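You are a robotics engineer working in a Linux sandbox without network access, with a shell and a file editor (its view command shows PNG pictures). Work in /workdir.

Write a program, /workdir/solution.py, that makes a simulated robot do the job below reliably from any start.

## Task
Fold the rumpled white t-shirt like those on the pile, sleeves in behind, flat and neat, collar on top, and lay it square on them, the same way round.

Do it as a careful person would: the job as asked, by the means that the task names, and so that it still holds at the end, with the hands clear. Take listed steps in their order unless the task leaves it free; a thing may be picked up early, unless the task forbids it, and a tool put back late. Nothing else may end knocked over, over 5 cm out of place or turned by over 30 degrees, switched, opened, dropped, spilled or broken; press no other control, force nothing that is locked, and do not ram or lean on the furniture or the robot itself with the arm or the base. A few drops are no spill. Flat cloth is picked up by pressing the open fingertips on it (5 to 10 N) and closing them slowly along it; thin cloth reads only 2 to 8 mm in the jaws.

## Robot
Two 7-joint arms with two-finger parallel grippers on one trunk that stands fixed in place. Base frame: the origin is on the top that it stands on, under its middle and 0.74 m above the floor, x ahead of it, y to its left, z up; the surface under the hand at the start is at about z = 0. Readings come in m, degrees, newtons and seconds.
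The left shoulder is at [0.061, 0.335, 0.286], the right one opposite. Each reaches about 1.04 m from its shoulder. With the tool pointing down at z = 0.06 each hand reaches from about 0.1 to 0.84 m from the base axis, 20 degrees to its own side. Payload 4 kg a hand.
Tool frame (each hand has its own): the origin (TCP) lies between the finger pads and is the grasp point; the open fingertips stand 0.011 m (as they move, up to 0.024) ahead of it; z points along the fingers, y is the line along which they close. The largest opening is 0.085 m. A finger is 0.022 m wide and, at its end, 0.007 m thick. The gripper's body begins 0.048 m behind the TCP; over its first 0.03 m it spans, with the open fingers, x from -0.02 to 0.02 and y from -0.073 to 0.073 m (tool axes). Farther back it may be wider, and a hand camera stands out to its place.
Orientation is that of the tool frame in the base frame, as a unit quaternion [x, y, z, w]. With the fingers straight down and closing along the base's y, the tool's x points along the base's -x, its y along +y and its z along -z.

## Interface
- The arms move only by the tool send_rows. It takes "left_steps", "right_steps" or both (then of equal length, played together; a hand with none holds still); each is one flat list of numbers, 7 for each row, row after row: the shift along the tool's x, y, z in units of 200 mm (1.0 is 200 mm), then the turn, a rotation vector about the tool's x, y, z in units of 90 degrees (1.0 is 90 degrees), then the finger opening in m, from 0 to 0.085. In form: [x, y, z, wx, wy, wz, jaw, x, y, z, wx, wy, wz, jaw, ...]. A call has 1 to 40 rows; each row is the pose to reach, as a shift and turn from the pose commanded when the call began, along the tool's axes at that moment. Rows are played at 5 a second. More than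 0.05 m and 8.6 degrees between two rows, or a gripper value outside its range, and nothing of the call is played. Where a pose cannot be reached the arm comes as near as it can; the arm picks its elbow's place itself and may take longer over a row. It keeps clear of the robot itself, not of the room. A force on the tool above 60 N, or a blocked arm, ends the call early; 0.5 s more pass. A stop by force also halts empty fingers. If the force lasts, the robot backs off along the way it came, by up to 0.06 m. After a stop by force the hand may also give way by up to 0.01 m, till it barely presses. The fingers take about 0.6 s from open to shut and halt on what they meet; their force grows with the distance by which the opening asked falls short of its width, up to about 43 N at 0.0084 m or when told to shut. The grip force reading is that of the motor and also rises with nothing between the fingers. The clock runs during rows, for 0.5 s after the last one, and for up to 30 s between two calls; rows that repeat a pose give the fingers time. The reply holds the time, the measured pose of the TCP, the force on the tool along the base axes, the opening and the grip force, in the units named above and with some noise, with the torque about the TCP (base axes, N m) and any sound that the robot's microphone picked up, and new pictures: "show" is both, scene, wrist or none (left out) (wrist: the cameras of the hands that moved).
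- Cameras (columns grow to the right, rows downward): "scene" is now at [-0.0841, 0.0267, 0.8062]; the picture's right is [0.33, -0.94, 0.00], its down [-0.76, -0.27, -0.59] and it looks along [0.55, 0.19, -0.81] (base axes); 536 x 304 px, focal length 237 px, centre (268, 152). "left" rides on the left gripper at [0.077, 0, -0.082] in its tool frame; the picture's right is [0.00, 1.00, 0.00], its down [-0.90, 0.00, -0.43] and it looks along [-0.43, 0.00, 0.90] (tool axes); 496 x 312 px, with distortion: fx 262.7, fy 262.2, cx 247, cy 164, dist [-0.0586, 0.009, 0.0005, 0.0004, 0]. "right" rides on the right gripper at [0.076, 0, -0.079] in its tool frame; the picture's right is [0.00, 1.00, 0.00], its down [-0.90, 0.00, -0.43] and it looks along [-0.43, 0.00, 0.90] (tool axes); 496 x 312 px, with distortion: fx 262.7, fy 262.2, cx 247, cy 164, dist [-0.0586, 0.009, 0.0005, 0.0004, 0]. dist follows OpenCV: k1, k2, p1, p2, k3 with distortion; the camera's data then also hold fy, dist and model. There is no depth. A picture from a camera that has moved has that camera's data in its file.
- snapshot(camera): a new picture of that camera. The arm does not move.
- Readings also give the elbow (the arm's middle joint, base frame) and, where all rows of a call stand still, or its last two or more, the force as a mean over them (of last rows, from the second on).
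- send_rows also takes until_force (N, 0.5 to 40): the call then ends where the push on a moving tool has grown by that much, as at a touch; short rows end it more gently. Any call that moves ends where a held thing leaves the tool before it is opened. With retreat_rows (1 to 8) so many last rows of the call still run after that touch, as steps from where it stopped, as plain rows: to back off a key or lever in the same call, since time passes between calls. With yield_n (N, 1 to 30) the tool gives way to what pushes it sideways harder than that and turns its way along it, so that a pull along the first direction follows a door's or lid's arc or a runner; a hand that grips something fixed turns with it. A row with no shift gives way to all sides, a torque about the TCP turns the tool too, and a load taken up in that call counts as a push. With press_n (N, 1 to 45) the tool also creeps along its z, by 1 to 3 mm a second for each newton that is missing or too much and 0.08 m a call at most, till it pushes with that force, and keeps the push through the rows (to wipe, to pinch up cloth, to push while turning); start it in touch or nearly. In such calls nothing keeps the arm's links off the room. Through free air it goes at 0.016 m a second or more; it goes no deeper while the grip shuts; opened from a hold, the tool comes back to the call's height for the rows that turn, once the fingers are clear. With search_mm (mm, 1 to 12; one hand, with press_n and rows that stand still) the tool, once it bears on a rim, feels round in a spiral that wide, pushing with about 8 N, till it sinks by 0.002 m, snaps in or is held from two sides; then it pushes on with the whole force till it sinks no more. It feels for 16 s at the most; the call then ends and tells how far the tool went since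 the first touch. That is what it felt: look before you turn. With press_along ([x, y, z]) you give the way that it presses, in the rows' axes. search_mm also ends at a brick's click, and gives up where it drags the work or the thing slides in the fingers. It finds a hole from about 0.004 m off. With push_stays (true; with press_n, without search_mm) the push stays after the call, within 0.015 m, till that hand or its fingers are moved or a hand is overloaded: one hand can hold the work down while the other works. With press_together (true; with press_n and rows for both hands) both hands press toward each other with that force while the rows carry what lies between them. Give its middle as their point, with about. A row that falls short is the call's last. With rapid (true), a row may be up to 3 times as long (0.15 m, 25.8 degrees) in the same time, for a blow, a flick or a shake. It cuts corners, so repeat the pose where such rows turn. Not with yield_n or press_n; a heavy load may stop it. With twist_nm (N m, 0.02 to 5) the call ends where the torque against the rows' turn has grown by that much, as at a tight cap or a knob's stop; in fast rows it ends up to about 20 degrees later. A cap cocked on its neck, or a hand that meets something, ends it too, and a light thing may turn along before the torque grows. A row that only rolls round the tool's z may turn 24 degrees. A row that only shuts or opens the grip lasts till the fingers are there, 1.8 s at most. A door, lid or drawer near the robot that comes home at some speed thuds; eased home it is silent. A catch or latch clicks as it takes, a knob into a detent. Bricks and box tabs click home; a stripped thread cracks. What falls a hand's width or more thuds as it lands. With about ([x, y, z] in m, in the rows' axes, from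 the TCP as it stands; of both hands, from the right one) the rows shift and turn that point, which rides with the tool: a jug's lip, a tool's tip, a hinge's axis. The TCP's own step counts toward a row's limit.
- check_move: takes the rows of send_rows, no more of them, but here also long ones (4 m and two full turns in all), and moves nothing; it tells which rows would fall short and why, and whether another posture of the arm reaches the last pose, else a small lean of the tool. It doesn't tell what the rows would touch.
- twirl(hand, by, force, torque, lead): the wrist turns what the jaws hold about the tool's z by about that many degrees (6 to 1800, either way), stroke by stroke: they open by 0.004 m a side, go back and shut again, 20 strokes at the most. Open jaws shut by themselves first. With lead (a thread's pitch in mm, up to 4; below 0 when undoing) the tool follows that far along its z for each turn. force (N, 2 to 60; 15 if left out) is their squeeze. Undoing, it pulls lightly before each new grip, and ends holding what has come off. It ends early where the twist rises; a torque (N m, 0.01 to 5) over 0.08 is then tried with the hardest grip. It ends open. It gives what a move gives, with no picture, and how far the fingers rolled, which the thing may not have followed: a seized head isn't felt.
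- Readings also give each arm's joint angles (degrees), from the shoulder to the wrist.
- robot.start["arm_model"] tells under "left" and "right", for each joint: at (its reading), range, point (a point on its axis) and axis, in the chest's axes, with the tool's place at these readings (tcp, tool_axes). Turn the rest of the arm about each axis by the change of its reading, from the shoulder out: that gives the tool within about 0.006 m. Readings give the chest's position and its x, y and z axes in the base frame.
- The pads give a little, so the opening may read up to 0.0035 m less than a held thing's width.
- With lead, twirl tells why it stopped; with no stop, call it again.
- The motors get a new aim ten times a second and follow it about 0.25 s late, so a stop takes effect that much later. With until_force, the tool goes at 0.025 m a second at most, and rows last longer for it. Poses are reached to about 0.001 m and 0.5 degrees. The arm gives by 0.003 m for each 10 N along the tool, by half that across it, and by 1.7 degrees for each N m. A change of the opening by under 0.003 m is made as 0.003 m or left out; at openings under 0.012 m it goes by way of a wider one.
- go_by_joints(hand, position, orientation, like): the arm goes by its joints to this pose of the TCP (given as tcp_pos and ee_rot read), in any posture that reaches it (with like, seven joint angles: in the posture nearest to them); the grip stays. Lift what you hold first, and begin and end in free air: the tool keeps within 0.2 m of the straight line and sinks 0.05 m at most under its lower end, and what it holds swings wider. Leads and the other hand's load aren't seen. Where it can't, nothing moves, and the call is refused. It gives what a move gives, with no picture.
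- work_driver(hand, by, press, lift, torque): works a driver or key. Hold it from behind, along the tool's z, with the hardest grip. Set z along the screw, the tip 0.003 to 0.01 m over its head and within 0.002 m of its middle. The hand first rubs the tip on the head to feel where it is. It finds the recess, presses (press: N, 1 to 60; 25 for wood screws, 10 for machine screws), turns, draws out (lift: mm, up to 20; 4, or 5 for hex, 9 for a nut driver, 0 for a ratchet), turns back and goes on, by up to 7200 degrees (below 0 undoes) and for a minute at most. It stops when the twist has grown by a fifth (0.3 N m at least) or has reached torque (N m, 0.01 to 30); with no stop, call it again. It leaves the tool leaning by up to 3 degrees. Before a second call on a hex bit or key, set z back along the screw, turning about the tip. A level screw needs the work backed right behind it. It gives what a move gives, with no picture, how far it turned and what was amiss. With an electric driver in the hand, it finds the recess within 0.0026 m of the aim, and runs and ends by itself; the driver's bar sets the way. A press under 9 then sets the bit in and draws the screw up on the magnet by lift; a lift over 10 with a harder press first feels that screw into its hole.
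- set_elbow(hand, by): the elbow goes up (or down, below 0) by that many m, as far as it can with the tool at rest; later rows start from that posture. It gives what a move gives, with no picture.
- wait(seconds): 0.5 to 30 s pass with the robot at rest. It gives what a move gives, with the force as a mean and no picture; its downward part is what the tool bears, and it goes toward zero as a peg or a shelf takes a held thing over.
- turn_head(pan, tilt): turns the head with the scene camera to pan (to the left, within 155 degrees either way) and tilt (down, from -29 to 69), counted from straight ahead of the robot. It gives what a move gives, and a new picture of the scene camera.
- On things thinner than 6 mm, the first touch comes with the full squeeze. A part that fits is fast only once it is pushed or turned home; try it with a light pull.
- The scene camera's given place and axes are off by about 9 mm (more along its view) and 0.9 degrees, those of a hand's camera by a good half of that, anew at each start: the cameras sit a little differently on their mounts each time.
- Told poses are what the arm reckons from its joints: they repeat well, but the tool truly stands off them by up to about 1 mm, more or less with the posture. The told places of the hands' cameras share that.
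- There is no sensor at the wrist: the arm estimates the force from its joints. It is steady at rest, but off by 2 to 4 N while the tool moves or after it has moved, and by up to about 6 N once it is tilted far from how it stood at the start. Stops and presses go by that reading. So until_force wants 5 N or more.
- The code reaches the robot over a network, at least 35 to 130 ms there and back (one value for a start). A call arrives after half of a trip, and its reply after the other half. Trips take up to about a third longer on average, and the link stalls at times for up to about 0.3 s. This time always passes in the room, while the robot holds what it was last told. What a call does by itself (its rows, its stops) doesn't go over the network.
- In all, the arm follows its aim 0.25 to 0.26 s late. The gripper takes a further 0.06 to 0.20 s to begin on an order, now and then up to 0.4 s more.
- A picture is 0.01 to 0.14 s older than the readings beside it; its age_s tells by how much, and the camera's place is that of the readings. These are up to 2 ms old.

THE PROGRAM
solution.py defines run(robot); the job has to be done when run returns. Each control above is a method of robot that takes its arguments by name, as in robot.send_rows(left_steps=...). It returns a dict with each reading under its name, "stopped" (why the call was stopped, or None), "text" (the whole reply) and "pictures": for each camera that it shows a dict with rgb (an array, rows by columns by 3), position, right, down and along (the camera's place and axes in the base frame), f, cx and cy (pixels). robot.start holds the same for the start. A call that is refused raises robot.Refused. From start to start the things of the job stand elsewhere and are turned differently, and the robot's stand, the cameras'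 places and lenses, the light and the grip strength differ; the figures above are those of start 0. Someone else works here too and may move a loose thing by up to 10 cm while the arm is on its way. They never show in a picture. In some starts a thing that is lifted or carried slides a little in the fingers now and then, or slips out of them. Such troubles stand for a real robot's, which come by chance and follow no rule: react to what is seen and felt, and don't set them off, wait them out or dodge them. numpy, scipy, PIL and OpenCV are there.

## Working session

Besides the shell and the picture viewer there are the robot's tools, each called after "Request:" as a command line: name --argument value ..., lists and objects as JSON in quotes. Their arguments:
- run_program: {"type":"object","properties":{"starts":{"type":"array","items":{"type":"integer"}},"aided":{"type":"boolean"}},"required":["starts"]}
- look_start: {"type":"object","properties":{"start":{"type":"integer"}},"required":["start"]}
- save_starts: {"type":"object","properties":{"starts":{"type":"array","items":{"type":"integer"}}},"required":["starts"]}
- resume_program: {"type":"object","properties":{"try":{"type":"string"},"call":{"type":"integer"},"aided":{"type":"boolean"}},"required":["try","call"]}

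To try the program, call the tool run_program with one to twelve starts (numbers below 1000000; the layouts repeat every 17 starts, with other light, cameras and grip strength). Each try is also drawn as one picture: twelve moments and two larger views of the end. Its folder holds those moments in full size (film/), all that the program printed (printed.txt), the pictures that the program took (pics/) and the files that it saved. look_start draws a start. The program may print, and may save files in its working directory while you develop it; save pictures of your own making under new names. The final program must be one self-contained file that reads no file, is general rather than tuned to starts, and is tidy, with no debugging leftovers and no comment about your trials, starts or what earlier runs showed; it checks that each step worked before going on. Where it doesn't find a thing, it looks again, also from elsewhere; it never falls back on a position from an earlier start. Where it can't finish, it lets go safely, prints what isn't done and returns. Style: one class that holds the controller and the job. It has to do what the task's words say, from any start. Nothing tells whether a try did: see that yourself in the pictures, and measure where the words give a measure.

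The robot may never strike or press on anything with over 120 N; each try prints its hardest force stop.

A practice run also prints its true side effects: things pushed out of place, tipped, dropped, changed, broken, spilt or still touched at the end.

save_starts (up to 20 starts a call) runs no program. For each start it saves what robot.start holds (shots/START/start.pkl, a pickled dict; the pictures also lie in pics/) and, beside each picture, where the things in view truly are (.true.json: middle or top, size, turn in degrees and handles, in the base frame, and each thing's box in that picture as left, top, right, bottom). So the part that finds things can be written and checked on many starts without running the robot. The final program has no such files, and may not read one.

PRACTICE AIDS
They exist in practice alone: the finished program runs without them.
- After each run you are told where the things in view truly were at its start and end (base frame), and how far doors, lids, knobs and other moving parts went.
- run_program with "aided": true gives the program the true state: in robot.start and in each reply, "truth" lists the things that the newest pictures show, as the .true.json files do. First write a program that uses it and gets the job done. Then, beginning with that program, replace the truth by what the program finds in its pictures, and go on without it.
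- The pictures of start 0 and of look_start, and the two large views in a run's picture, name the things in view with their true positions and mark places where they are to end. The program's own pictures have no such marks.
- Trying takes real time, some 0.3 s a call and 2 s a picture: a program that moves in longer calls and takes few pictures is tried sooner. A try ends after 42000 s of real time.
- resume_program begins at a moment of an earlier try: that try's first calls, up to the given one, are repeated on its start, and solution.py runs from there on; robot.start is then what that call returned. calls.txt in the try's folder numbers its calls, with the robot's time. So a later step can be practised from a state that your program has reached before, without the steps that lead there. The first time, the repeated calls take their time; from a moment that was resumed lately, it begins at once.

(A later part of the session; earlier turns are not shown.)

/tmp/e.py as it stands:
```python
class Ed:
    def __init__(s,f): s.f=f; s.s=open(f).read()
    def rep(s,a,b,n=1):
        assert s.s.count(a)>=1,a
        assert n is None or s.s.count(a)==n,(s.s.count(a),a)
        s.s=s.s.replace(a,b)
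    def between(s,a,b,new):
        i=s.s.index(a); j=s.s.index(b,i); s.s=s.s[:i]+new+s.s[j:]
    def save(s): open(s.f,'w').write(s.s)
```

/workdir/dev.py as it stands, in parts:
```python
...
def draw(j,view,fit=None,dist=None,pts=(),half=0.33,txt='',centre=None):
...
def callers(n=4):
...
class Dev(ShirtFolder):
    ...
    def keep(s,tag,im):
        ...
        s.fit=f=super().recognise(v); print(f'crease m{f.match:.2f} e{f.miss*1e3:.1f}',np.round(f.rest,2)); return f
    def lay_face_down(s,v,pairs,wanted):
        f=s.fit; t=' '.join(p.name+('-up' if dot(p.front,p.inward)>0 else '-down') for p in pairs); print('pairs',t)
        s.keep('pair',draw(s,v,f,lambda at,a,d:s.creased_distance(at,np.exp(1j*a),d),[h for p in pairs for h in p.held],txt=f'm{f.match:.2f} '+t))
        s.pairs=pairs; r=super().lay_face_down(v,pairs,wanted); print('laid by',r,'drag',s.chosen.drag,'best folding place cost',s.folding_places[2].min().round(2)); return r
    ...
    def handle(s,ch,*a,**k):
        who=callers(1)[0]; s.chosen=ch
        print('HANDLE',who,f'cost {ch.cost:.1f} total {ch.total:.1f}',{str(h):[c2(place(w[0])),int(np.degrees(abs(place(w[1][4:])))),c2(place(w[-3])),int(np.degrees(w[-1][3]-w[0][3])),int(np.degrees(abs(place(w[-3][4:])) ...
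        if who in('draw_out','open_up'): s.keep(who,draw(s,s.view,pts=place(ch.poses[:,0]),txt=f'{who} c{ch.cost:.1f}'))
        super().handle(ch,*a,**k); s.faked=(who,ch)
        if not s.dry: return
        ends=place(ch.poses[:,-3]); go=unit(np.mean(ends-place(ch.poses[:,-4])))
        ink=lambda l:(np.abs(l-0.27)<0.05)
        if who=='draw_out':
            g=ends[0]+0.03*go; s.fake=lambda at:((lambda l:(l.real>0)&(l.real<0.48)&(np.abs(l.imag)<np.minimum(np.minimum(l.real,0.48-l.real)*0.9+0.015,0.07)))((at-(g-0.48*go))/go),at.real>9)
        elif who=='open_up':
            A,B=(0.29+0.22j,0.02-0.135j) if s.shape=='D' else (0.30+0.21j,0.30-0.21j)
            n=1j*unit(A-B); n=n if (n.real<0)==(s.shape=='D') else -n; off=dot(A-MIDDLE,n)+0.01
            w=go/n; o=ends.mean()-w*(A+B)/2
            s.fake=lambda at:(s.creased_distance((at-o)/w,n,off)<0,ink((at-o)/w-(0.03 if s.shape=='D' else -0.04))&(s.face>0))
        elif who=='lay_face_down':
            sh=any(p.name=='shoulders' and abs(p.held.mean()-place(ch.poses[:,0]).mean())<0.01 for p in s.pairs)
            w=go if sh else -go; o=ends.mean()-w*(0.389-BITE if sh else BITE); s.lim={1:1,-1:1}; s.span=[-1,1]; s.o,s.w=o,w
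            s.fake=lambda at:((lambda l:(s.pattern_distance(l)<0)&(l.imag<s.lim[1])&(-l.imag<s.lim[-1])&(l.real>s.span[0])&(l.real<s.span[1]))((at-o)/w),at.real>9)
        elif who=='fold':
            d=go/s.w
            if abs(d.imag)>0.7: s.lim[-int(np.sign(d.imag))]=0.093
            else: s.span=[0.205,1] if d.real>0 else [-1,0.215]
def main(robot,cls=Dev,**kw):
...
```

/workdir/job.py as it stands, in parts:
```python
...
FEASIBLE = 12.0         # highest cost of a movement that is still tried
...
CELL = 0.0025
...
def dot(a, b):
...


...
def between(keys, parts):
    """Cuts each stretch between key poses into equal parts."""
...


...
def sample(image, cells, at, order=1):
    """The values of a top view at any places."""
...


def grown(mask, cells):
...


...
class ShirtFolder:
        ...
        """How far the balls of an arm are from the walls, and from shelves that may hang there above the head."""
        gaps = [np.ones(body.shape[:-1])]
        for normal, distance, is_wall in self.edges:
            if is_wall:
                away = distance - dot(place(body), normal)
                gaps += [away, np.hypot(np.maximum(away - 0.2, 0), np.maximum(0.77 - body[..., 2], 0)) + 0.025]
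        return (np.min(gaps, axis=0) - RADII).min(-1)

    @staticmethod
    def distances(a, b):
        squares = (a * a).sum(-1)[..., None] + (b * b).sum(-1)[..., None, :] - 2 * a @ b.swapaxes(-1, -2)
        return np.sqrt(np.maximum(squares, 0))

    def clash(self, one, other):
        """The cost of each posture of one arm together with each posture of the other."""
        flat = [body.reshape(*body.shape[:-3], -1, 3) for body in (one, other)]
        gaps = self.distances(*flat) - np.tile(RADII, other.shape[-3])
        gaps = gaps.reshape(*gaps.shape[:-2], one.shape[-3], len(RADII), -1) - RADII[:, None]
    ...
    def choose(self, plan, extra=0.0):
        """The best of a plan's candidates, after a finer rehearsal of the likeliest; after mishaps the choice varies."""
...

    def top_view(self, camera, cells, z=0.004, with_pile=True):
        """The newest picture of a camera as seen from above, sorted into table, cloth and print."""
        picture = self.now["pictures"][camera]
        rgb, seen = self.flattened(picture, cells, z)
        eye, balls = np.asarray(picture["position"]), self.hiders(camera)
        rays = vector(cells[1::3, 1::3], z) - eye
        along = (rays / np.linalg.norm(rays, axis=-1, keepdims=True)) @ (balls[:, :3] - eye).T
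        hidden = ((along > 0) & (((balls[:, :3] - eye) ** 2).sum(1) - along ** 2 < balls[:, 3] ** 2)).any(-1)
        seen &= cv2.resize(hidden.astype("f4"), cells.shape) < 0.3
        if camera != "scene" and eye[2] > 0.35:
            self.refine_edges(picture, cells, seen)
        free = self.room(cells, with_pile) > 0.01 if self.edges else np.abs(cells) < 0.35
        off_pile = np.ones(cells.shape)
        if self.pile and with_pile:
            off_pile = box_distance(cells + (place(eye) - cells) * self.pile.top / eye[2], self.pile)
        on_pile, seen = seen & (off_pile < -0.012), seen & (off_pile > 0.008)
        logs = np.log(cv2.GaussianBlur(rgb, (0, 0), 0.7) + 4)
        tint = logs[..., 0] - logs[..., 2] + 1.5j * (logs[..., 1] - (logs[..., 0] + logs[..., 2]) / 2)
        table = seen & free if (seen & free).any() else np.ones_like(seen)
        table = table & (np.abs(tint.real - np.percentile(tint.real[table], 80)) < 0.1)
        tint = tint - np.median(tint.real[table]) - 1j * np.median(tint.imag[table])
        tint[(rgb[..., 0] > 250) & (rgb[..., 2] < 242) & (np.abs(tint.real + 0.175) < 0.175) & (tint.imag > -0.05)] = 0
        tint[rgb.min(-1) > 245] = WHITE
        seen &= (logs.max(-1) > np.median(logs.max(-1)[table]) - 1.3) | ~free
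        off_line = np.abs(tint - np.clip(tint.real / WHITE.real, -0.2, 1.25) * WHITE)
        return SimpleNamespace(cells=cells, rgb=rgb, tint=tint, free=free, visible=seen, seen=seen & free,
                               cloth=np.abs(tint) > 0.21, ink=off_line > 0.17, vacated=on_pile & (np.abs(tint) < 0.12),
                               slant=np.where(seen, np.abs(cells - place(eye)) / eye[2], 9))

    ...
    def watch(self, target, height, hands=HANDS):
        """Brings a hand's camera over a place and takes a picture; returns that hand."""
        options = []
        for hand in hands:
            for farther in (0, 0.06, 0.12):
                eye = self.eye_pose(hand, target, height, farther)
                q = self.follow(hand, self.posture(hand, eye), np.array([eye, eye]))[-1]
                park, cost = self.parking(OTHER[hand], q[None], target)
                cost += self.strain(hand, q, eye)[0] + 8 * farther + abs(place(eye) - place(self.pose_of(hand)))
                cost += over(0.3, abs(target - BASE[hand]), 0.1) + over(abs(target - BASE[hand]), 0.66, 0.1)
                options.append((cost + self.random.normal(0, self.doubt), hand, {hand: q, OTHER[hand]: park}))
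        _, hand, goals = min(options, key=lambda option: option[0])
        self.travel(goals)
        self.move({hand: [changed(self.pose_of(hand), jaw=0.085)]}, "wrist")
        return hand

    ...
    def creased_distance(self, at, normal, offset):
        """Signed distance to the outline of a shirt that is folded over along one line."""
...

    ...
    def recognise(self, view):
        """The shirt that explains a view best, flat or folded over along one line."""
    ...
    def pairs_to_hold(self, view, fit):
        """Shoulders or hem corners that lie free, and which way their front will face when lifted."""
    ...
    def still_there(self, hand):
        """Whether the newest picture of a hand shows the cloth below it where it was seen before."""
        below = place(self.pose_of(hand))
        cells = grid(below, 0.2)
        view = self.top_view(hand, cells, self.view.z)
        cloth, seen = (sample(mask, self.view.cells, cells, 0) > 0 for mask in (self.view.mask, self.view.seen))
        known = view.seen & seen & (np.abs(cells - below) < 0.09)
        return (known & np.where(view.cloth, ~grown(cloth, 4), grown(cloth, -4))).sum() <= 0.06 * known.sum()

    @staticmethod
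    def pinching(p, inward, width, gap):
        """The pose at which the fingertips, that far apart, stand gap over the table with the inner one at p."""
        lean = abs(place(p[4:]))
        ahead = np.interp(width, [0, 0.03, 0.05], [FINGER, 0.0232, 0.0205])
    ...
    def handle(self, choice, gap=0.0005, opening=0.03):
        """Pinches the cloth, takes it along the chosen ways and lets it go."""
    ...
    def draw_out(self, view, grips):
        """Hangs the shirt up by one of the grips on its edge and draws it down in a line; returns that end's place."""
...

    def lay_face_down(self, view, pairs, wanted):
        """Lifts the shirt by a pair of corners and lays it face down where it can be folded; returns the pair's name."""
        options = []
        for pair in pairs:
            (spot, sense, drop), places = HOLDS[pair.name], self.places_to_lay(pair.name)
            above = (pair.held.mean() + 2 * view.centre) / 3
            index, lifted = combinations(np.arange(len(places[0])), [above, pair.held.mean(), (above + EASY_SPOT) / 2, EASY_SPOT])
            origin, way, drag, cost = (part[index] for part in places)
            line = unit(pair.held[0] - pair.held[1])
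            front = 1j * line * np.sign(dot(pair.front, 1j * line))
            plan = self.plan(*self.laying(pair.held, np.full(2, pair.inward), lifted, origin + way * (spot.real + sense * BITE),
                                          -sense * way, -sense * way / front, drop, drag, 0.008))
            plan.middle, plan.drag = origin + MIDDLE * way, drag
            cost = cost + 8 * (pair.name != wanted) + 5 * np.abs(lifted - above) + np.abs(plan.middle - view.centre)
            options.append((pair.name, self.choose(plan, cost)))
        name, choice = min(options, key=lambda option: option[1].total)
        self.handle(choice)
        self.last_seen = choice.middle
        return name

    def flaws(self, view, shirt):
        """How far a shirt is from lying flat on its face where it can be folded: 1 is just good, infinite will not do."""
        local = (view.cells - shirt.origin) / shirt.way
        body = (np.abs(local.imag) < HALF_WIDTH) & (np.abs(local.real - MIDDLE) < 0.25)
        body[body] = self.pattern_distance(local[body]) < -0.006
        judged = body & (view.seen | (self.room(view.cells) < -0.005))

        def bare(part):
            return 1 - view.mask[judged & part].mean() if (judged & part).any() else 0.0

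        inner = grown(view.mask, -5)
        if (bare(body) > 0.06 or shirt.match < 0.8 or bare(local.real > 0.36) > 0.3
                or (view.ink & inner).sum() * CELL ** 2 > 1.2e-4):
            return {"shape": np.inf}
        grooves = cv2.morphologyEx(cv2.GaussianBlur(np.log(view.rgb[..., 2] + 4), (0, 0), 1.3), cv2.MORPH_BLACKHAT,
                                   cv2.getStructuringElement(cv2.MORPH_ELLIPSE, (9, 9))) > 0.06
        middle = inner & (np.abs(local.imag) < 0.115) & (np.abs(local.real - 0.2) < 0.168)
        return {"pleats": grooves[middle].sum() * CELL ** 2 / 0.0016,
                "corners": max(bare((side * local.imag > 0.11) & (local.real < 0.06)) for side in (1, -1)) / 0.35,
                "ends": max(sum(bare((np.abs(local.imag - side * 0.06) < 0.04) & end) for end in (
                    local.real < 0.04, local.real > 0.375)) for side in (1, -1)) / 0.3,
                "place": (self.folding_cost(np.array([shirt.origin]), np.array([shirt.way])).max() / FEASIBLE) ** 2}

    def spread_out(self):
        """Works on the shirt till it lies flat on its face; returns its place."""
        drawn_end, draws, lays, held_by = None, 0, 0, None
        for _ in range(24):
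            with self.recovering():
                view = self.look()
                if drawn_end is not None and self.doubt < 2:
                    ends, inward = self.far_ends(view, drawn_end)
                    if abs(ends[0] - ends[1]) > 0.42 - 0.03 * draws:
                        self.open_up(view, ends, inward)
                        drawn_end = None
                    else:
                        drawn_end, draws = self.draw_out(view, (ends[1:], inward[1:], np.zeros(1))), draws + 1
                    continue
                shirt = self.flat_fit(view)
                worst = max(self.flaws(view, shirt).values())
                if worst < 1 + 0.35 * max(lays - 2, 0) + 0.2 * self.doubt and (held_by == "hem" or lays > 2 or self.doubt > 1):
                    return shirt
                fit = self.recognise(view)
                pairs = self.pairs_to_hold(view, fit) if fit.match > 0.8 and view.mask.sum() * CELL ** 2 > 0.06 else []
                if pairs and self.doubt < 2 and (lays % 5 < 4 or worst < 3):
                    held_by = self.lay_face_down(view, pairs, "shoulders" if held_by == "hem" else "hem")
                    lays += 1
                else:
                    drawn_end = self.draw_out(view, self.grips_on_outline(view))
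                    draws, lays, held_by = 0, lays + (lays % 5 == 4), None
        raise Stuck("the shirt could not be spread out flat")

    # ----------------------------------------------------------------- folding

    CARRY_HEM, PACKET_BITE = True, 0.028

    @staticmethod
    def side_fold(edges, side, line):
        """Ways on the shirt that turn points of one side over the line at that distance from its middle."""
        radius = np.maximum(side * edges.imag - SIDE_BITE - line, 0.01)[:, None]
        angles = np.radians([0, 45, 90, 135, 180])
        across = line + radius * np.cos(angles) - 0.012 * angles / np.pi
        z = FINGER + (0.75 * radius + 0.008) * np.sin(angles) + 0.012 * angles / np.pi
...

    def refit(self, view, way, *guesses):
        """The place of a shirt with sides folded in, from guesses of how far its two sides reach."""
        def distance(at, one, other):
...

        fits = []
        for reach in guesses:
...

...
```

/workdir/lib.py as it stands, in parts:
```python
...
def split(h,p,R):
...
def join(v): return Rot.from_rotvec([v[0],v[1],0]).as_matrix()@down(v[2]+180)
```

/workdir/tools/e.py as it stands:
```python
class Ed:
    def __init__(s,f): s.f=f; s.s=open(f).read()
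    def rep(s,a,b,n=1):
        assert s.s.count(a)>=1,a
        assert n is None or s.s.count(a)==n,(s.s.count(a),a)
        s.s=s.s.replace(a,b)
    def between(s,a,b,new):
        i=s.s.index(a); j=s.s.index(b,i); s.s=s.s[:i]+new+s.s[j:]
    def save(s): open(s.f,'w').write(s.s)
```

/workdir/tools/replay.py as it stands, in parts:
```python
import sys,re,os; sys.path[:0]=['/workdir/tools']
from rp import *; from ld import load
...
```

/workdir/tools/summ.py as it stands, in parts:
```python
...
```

View /workdir/view/s.png

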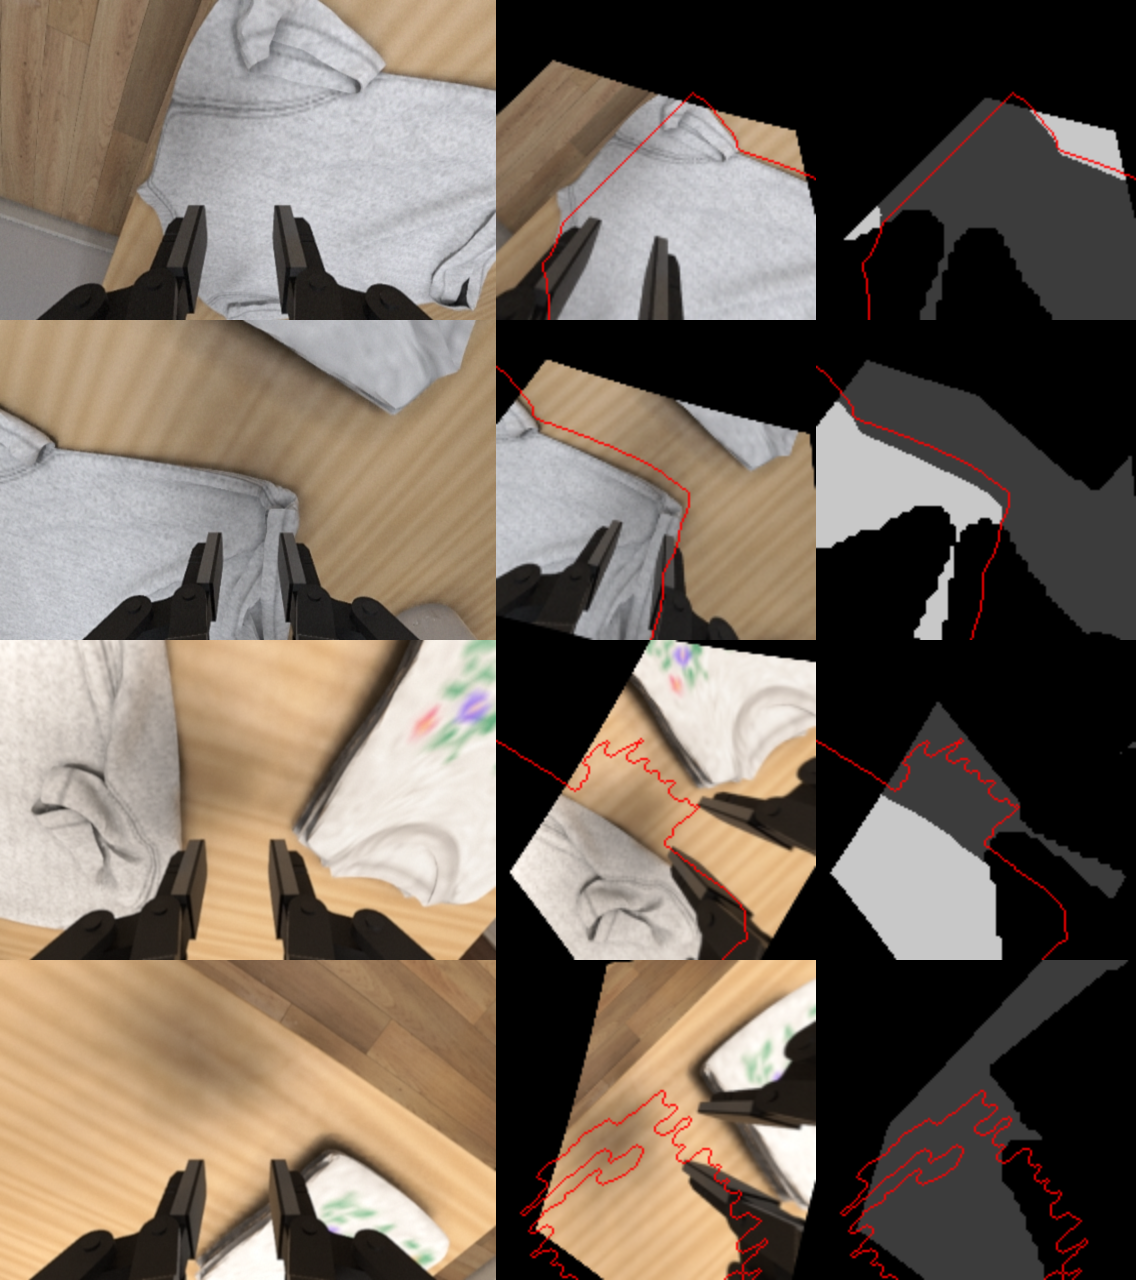

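```bash
cd /workdir && cat > /tmp/ed.py <<'E'
import sys; sys.path[:0]=['/workdir/tools']
from e import Ed
e=Ed('job.py')
e.rep('''    def top_view(self, camera, cells, z=0.004, with_pile=True):
        """The newest picture of a camera as seen from above, sorted into table, cloth and print."""''','''    def top_view(self, camera, cells, z=0.004, with_pile=True, bare=True):
        """The newest picture of a camera as seen from above, sorted into table (sampled where bare), cloth and print."""''')
e.rep('''        table = seen & free if (seen & free).any() else np.ones_like(seen)
''','''        table = seen & free & bare if (seen & free & bare).any() else np.ones_like(seen)
''')
e.between('''        view = self.top_view(hand, cells, self.view.z)
''','''    @staticmethod
    def pinching''','''        cloth, seen = (sample(mask, self.view.cells, cells, 0) > 0 for mask in (self.view.mask, self.view.seen))
        bare = ~grown(cloth, 5)
        view = self.top_view(hand, cells, self.view.z, bare=bare)
        known = view.seen & seen & (np.abs(cells - below) < 0.09)
        wrong = known & np.where(view.cloth, bare, grown(cloth, -5))
        return (view.seen & bare).sum() < 30 or wrong.sum() <= 0.08 * known.sum()

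''')
e.between('''    def lay_face_down(self, view, pairs, wanted):''','''        options = []
        for pair in pairs:''','''    def plan_laying(self, view, pairs, wanted):
        """The best way to lift the shirt by a pair of corners and lay it face down where it can be folded."""
''')
e.between('''            options.append((pair.name, self.choose(plan, cost)))''','''    def flaws(''','''            options.append(SimpleNamespace(name=pair.name, **vars(self.choose(plan, cost))))
        return min(options, key=lambda option: option.total, default=None)

''')
e.between('''                if worst < 1 + 0.35''','''                else:
                    drawn_end = self.draw_out(view, self.grips_on''','''                good = worst < 1 + 0.35 * max(lays - 2, 0) + 0.2 * self.doubt
                if good and (held_by == "hem" or lays > 2 or self.doubt > 1 or not self.WANT_HEM):
                    return shirt
                fit = self.recognise(view)
                pairs = self.pairs_to_hold(view, fit) if fit.match > 0.8 and view.mask.sum() * CELL ** 2 > 0.06 else []
                choice = self.plan_laying(view, [pair for pair in pairs if pair.name == "hem" or not good],
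                                          "shoulders" if held_by == "hem" else "hem")
                if good and (not choice or choice.cost > 0.7 * FEASIBLE):
                    return shirt
                if choice and choice.cost <= FEASIBLE and self.doubt < 2 and (lays % 5 < 4 or worst < 3):
                    self.handle(choice)
                    self.last_seen, held_by, lays = choice.middle, choice.name, lays + 1
''')
e.rep("CARRY_HEM, PACKET_BITE = True, 0.028","CARRY_HEM, PACKET_BITE, WANT_HEM = True, 0.028, True")
e.save()
e=Ed('dev.py')
e.between("    def lay_face_down(s,v","    def refit(",'''    def plan_laying(s,v,pairs,wanted):
        f=s.fit; t=' '.join(p.name+('-up' if dot(p.front,p.inward)>0 else '-down') for p in pairs); print('pairs',t)
        if pairs: s.keep('pair',draw(s,v,f,lambda at,a,d:s.creased_distance(at,np.exp(1j*a),d),[h for p in pairs for h in p.held],txt=f'm{f.match:.2f} '+t))
        s.pairs=pairs; r=super().plan_laying(v,pairs,wanted)
        if r: print('laid by',r.name,'drag',r.drag,'cost',r.cost.round(1),'best folding place cost',s.folding_places[2].min().round(2))
        return r
''')
e.rep("who=callers(1)[0]; s.chosen=ch","who=callers(1)[0].replace('spread_out','lay_face_down'); s.chosen=ch")
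e.save()
E
python /tmp/ed.py && python tools/replay.py 014 | grep -o '^[0-9]*\|[0-9.]*![0-9]*[lr]' | tr '\n' ' '; (timeout 400 python tools/mock.py 7,0 "[('D',1),('Y',-1)]" > /tmp/m1.txt 2>&1 &) ; timeout 400 python tools/mock.py 4,3 "[('D',1),('Y',1)]" > /tmp/m2.txt 2>&1; sleep 15; cat /tmp/m1.txt /tmp/m2.txt | cut -c1-200 | grep -v audit
```

```text
34 35 36 37 38 39 0.45!152r 0.24!172r 42 43 45 46 47 49 costs [('draw', '0.5'), ('open', '2.5'), ('lay_', '6.3'), ('lay_', '6.0'), ('fold', '0.4'), ('fold', '1.0'), ('fold', '2.4'), ('stac', '1.0')]
== 7 D 1 cpu 40 sim 352 active 78 carries 8 max 6.9
costs [('draw', '0.5'), ('open', '2.5'), ('lay_', '11.9'), ('lay_', '8.9'), ('lay_', '6.0'), ('fold', '0.4'), ('fold', '1.0'), ('fold', '2.4'), ('stac', '1.0')]
== 7 Y -1 cpu 43 sim 430 active 91 carries 9 max 13.2
costs [('draw', '0.2'), ('open', '0.3'), ('lay_', '1.3'), ('lay_', '1.1'), ('fold', '0.0'), ('fold', '0.0'), ('fold', '1.7'), ('stac', '0.1')]
== 0 D 1 cpu 43 sim 286 active 76 carries 8 max 4.9
costs [('draw', '0.2'), ('open', '0.3'), ('lay_', '5.0'), ('fold', '0.0'), ('fold', '0.3'), ('fold', '2.8'), ('stac', '0.3')]
== 0 Y -1 cpu 38 sim 242 active 70 carries 7 max 6.4
costs [('draw', '1.7'), ('open', '5.6'), ('lay_', '8.6'), ('lay_', '2.9'), ('fold', '3.8'), ('fold', '2.1'), ('fold', '2.7'), ('stac', '0.0')]
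== 4 D 1 cpu 43 sim 279 active 76 carries 8 max 8.8
costs [('draw', '1.7'), ('open', '5.6'), ('lay_', '10.4'), ('lay_', '8.9'), ('fold', '3.0'), ('fold', '2.4'), ('fold', '3.6'), ('stac', '0.0')]
== 4 Y 1 cpu 47 sim 295 active 81 carries 8 max 13.8
costs [('draw', '0.1'), ('open', '0.6'), ('lay_', '1.4'), ('lay_', '2.5'), ('fold', '0.2'), ('fold', '0.0'), ('fold', '1.6'), ('stac', '0.5')]
== 3 D 1 cpu 52 sim 307 active 73 carries 8 max 2.4
costs [('draw', '0.1'), ('open', '0.6'), ('lay_', '4.5'), ('fold', '0.2'), ('fold', '0.0'), ('fold', '1.6'), ('stac', '0.5')]
== 3 Y 1 cpu 43 sim 278 active 64 carries 7 max 2.4
```

```bash
cd /workdir && cp job.py old_job3.py && cat > solution.py <<'E'
import sys,os
sys.path.insert(0,'/workdir')
def run(robot):
    import dev
    k=int(os.getcwd().split('start')[-1]); i=[51,52,53,57,58,60,55,56,64,207,59,61].index(k)
    dev.main(robot,real_budget=6300,CARRY_HEM=i%2==0,PACKET_BITE=(0.022,0.034)[(i//2)%2],WANT_HEM=i<8)
E
```

```text
(no output)
```

Request:
run_program --starts '[51,52,53,57,58,60,55,56,64,207,59,61]' --aided true

```text
start 51: the program ran to its end; ended at 348 s after 157 calls; force stops 0; side effects: none; picture: runs/017_start51/film.png
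truly, at the start (base frame, m): white printed t-shirt middle [0.438, 0.297, 0.024], its own corners (two of the hem, then the upper outer ends) [[0.456, 0.322, 0.001], [0.431, 0.317, 0.001], [0.415, 0.248, 0.001], [0.399, 0.37, 0.007]], the middle of its top edge [0.477, 0.251, 0.01], 23% lying open; folded t-shirt middle [0.504, 0.668, 0.031], turned -133.0 degrees; folded t-shirt middle [0.514, 0.664, 0.01], turned -136.0 degrees
truly, at the end (base frame, m): white printed t-shirt middle [0.401, 0.029, 0.016], its own corners (two of the hem, then the upper outer ends) [[0.513, 0.121, 0.007], [0.46, 0.145, 0.011], [0.215, 0.028, 0.007], [0.45, 0.003, 0.001]], the middle of its top edge [0.309, -0.094, 0.002], 41% lying open

start 52: the program ran to its end; ended at 527 s after 179 calls; force stops 0; side effects: kid tee is still touched; picture: runs/017_start52/film.png
truly, at the start (base frame, m): white printed t-shirt middle [0.186, 0.13, 0.024], its own corners (two of the hem, then the upper outer ends) [[0.21, 0.149, 0.001], [0.185, 0.151, 0.001], [0.151, 0.089, 0.001], [0.167, 0.21, 0.007]], the middle of its top edge [0.211, 0.075, 0.01], 23% lying open; folded t-shirt middle [0.323, 0.424, 0.031], turned -129.0 degrees; folded t-shirt middle [0.337, 0.421, 0.01], turned -132.0 degrees
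truly, at the end (base frame, m): white printed t-shirt middle [0.348, 0.003, 0.015], its own corners (two of the hem, then the upper outer ends) [[0.32, 0.118, 0.002], [0.573, 0.071, 0.001], [0.33, -0.005, 0.003], [0.198, -0.077, 0.001]], the middle of its top edge [0.194, -0.017, 0.014], 38% lying open; folded t-shirt middle [0.337, 0.421, 0.01], turned -132.0 degrees; folded t-shirt middle [0.323, 0.424, 0.031], turned -129.0 degrees

start 53: the program ran to its end; ended at 569 s after 204 calls; force stops 0; side effects: none; picture: runs/017_start53/film.png
truly, at the start (base frame, m): white printed t-shirt middle [0.378, 0.324, 0.024], its own corners (two of the hem, then the upper outer ends) [[0.394, 0.35, 0.001], [0.37, 0.343, 0.001], [0.361, 0.272, 0.001], [0.331, 0.391, 0.007]], the middle of its top edge [0.422, 0.282, 0.01], 23% lying open; folded t-shirt middle [0.475, 0.603, 0.031], turned -132.0 degrees; folded t-shirt middle [0.486, 0.599, 0.01], turned -135.0 degrees
truly, at the end (base frame, m): white printed t-shirt middle [0.346, 0.067, 0.008], its own corners (two of the hem, then the upper outer ends) [[0.461, 0.255, 0.021], [0.511, 0.223, 0.013], [0.286, -0.01, 0.012], [0.274, 0.007, 0.025]], the middle of its top edge [0.235, -0.092, 0.002], 50% lying open; folded t-shirt middle [0.475, 0.603, 0.031], turned -132.0 degrees; folded t-shirt middle [0.486, 0.599, 0.01], turned -135.0 degrees

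start 57: the program ran to its end; ended at 546 s after 162 calls; force stops 0; side effects: kid tee is still touched; picture: runs/017_start57/film.png
truly, at the start (base frame, m): white printed t-shirt middle [0.28, 0.376, 0.024], its own corners (two of the hem, then the upper outer ends) [[0.299, 0.4, 0.001], [0.274, 0.396, 0.001], [0.255, 0.328, 0.001], [0.244, 0.45, 0.007]], the middle of its top edge [0.317, 0.328, 0.01], 23% lying open; folded t-shirt middle [0.456, 0.645, 0.031], turned -135.0 degrees; folded t-shirt middle [0.465, 0.64, 0.01], turned -138.0 degrees
truly, at the end (base frame, m): white printed t-shirt middle [0.285, 0.202, 0.245], its own corners (two of the hem, then the upper outer ends) [[0.432, 0.254, 0.024], [0.19, 0.101, 0.023], [0.117, 0.165, 0.322], [0.365, 0.271, 0.323]], the middle of its top edge [0.271, 0.221, 0.413], 14% lying open

start 58: the program ran to its end; ended at 650 s after 199 calls; force stops 0; side effects: kid tee is still touched; picture: runs/017_start58/film.png
truly, at the start (base frame, m): white printed t-shirt middle [0.337, 0.493, 0.024], its own corners (two of the hem, then the upper outer ends) [[0.355, 0.517, 0.001], [0.33, 0.513, 0.001], [0.313, 0.444, 0.001], [0.299, 0.566, 0.007]], the middle of its top edge [0.375, 0.446, 0.01], 23% lying open; folded t-shirt middle [0.466, 0.739, 0.031], turned -134.0 degrees; folded t-shirt middle [0.476, 0.734, 0.01], turned -137.0 degrees
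truly, at the end (base frame, m): white printed t-shirt middle [0.311, 0.15, 0.006], its own corners (two of the hem, then the upper outer ends) [[0.296, 0.409, 0.009], [0.462, 0.234, 0.002], [0.464, 0.002, 0.009], [0.064, 0.173, 0.011]], the middle of its top edge [0.232, -0.016, 0.014], 84% lying open

start 60: the program ran to its end; ended at 439 s after 159 calls; force stops 0; side effects: none; picture: runs/017_start60/film.png
truly, at the start (base frame, m): white printed t-shirt middle [0.447, 0.306, 0.024], its own corners (two of the hem, then the upper outer ends) [[0.46, 0.334, 0.001], [0.436, 0.324, 0.001], [0.433, 0.253, 0.001], [0.394, 0.37, 0.007]], the middle of its top edge [0.493, 0.268, 0.01], 24% lying open; folded t-shirt middle [0.589, 0.556, 0.031], turned -129.0 degrees; folded t-shirt middle [0.604, 0.553, 0.01], turned -131.0 degrees
truly, at the end (base frame, m): white printed t-shirt middle [0.597, 0.563, 0.061], its own corners (two of the hem, then the upper outer ends) [[0.648, 0.555, 0.06], [0.633, 0.51, 0.057], [0.664, 0.45, 0.031], [0.602, 0.595, 0.067]], the middle of its top edge [0.702, 0.524, 0.043], 25% lying open; folded t-shirt middle [0.589, 0.556, 0.031], turned -129.0 degrees; folded t-shirt middle [0.604, 0.553, 0.01], turned -131.0 degrees

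start 55: the program ran to its end; ended at 431 s after 130 calls; force stops 0; side effects: none; picture: runs/017_start55/film.png
truly, at the start (base frame, m): white printed t-shirt middle [0.169, -0.139, 0.024], its own corners (two of the hem, then the upper outer ends) [[0.191, -0.161, 0.001], [0.19, -0.136, 0.001], [0.124, -0.11, 0.001], [0.246, -0.11, 0.007]], the middle of its top edge [0.118, -0.171, 0.01], 23% lying open; folded t-shirt middle [0.466, -0.284, 0.031], turned 139.0 degrees; folded t-shirt middle [0.462, -0.297, 0.01], turned 137.0 degrees
truly, at the end (base frame, m): white printed t-shirt middle [0.31, -0.082, 0.006], its own corners (two of the hem, then the upper outer ends) [[0.312, -0.321, 0.002], [0.15, -0.244, 0.034], [0.319, 0.011, 0.014], [0.488, -0.092, 0.001]], the middle of its top edge [0.367, 0.11, 0.002], 68% lying open; folded t-shirt middle [0.465, -0.297, 0.01], turned 137.0 degrees; folded t-shirt middle [0.483, -0.277, 0.031], turned 138.0 degrees

start 56: the program ran to its end; ended at 515 s after 163 calls; force stops 0; side effects: none; picture: runs/017_start56/film.png
truly, at the start (base frame, m): white printed t-shirt middle [0.338, -0.287, 0.024], its own corners (two of the hem, then the upper outer ends) [[0.366, -0.3, 0.001], [0.356, -0.277, 0.001], [0.285, -0.274, 0.001], [0.402, -0.235, 0.007]], the middle of its top edge [0.3, -0.334, 0.01], 23% lying open
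truly, at the end (base frame, m): white printed t-shirt middle [0.346, -0.151, 0.009], its own corners (two of the hem, then the upper outer ends) [[0.349, -0.036, 0.01], [0.134, -0.053, 0.018], [0.427, 0.056, 0.007], [0.421, -0.382, 0.021]], the middle of its top edge [0.501, -0.195, 0.002], 62% lying open; folded t-shirt middle [0.649, -0.372, 0.031], turned 128.0 degrees; folded t-shirt middle [0.64, -0.377, 0.01], turned 126.0 degrees

start 64: the program ran to its end; ended at 198 s after 118 calls; force stops 0; side effects: none; picture: runs/017_start64/film.png
truly, at the start (base frame, m): white printed t-shirt middle [0.378, 0.344, 0.024], its own corners (two of the hem, then the upper outer ends) [[0.395, 0.37, 0.001], [0.371, 0.364, 0.001], [0.358, 0.294, 0.001], [0.335, 0.415, 0.007]], the middle of its top edge [0.42, 0.3, 0.01], 23% lying open; folded t-shirt middle [0.493, 0.684, 0.031], turned -134.0 degrees; folded t-shirt middle [0.502, 0.679, 0.01], turned -137.0 degrees
truly, at the end (base frame, m): white printed t-shirt middle [0.335, -0.001, 0.014], its own corners (two of the hem, then the upper outer ends) [[0.569, 0.07, 0.002], [0.376, 0.003, 0.019], [0.106, 0.01, 0.012], [0.399, 0.005, 0.001]], the middle of its top edge [0.249, -0.07, 0.002], 48% lying open; folded t-shirt middle [0.493, 0.684, 0.031], turned -134.0 degrees; folded t-shirt middle [0.502, 0.679, 0.01], turned -137.0 degrees

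start 207: the program ran to its end; ended at 414 s after 140 calls; force stops 0; side effects: none; picture: runs/017_start207/film.png
truly, at the start (base frame, m): white printed t-shirt middle [0.239, -0.055, 0.024], its own corners (two of the hem, then the upper outer ends) [[0.227, -0.027, 0.001], [0.218, -0.051, 0.001], [0.269, -0.101, 0.001], [0.156, -0.052, 0.007]], the middle of its top edge [0.299, -0.046, 0.01], 23% lying open; folded t-shirt middle [0.247, 0.23, 0.031], turned -89.0 degrees; folded t-shirt middle [0.257, 0.233, 0.01], turned -92.0 degrees
truly, at the end (base frame, m): white printed t-shirt middle [0.28, 0.268, 0.057], its own corners (two of the hem, then the upper outer ends) [[0.363, 0.186, 0.042], [0.351, 0.166, 0.046], [0.372, 0.297, 0.081], [0.374, 0.281, 0.014]], the middle of its top edge [0.368, 0.346, 0.045], 30% lying open; folded t-shirt middle [0.245, 0.238, 0.031], turned -87.0 degrees; folded t-shirt middle [0.257, 0.233, 0.01], turned -92.0 degrees

start 59: the program ran to its end; ended at 479 s after 140 calls; force stops 0; side effects: none; picture: runs/017_start59/film.png
truly, at the start (base frame, m): white printed t-shirt middle [0.269, -0.186, 0.024], its own corners (two of the hem, then the upper outer ends) [[0.297, -0.199, 0.001], [0.287, -0.176, 0.001], [0.216, -0.174, 0.001], [0.332, -0.133, 0.007]], the middle of its top edge [0.232, -0.234, 0.01], 23% lying open; folded t-shirt middle [0.58, -0.279, 0.031], turned 131.0 degrees; folded t-shirt middle [0.572, -0.285, 0.01], turned 128.0 degrees
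truly, at the end (base frame, m): white printed t-shirt middle [0.267, -0.105, 0.007], its own corners (two of the hem, then the upper outer ends) [[0.503, -0.164, 0.01], [0.292, -0.308, 0.007], [0.09, -0.11, 0.001], [0.371, 0.081, 0.002]], the middle of its top edge [0.13, 0.016, 0.002], 75% lying open

start 61: the program ran to its end; ended at 422 s after 132 calls; force stops 0; side effects: none; picture: runs/017_start61/film.png
truly, at the start (base frame, m): white printed t-shirt middle [0.176, -0.136, 0.024], its own corners (two of the hem, then the upper outer ends) [[0.203, -0.151, 0.001], [0.195, -0.127, 0.001], [0.125, -0.118, 0.001], [0.244, -0.089, 0.007]], the middle of its top edge [0.134, -0.179, 0.01], 23% lying open; folded t-shirt middle [0.482, -0.257, 0.031], turned 132.0 degrees; folded t-shirt middle [0.475, -0.264, 0.01], turned 129.0 degrees
truly, at the end (base frame, m): white printed t-shirt middle [0.477, -0.272, 0.062], its own corners (two of the hem, then the upper outer ends) [[0.428, -0.388, 0.054], [0.349, -0.3, 0.043], [0.409, -0.284, 0.054], [0.489, -0.253, 0.059]], the middle of its top edge [0.393, -0.319, 0.069], 23% lying open; folded t-shirt middle [0.482, -0.257, 0.031], turned 132.0 degrees; folded t-shirt middle [0.475, -0.264, 0.01], turned 129.0 degrees
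```

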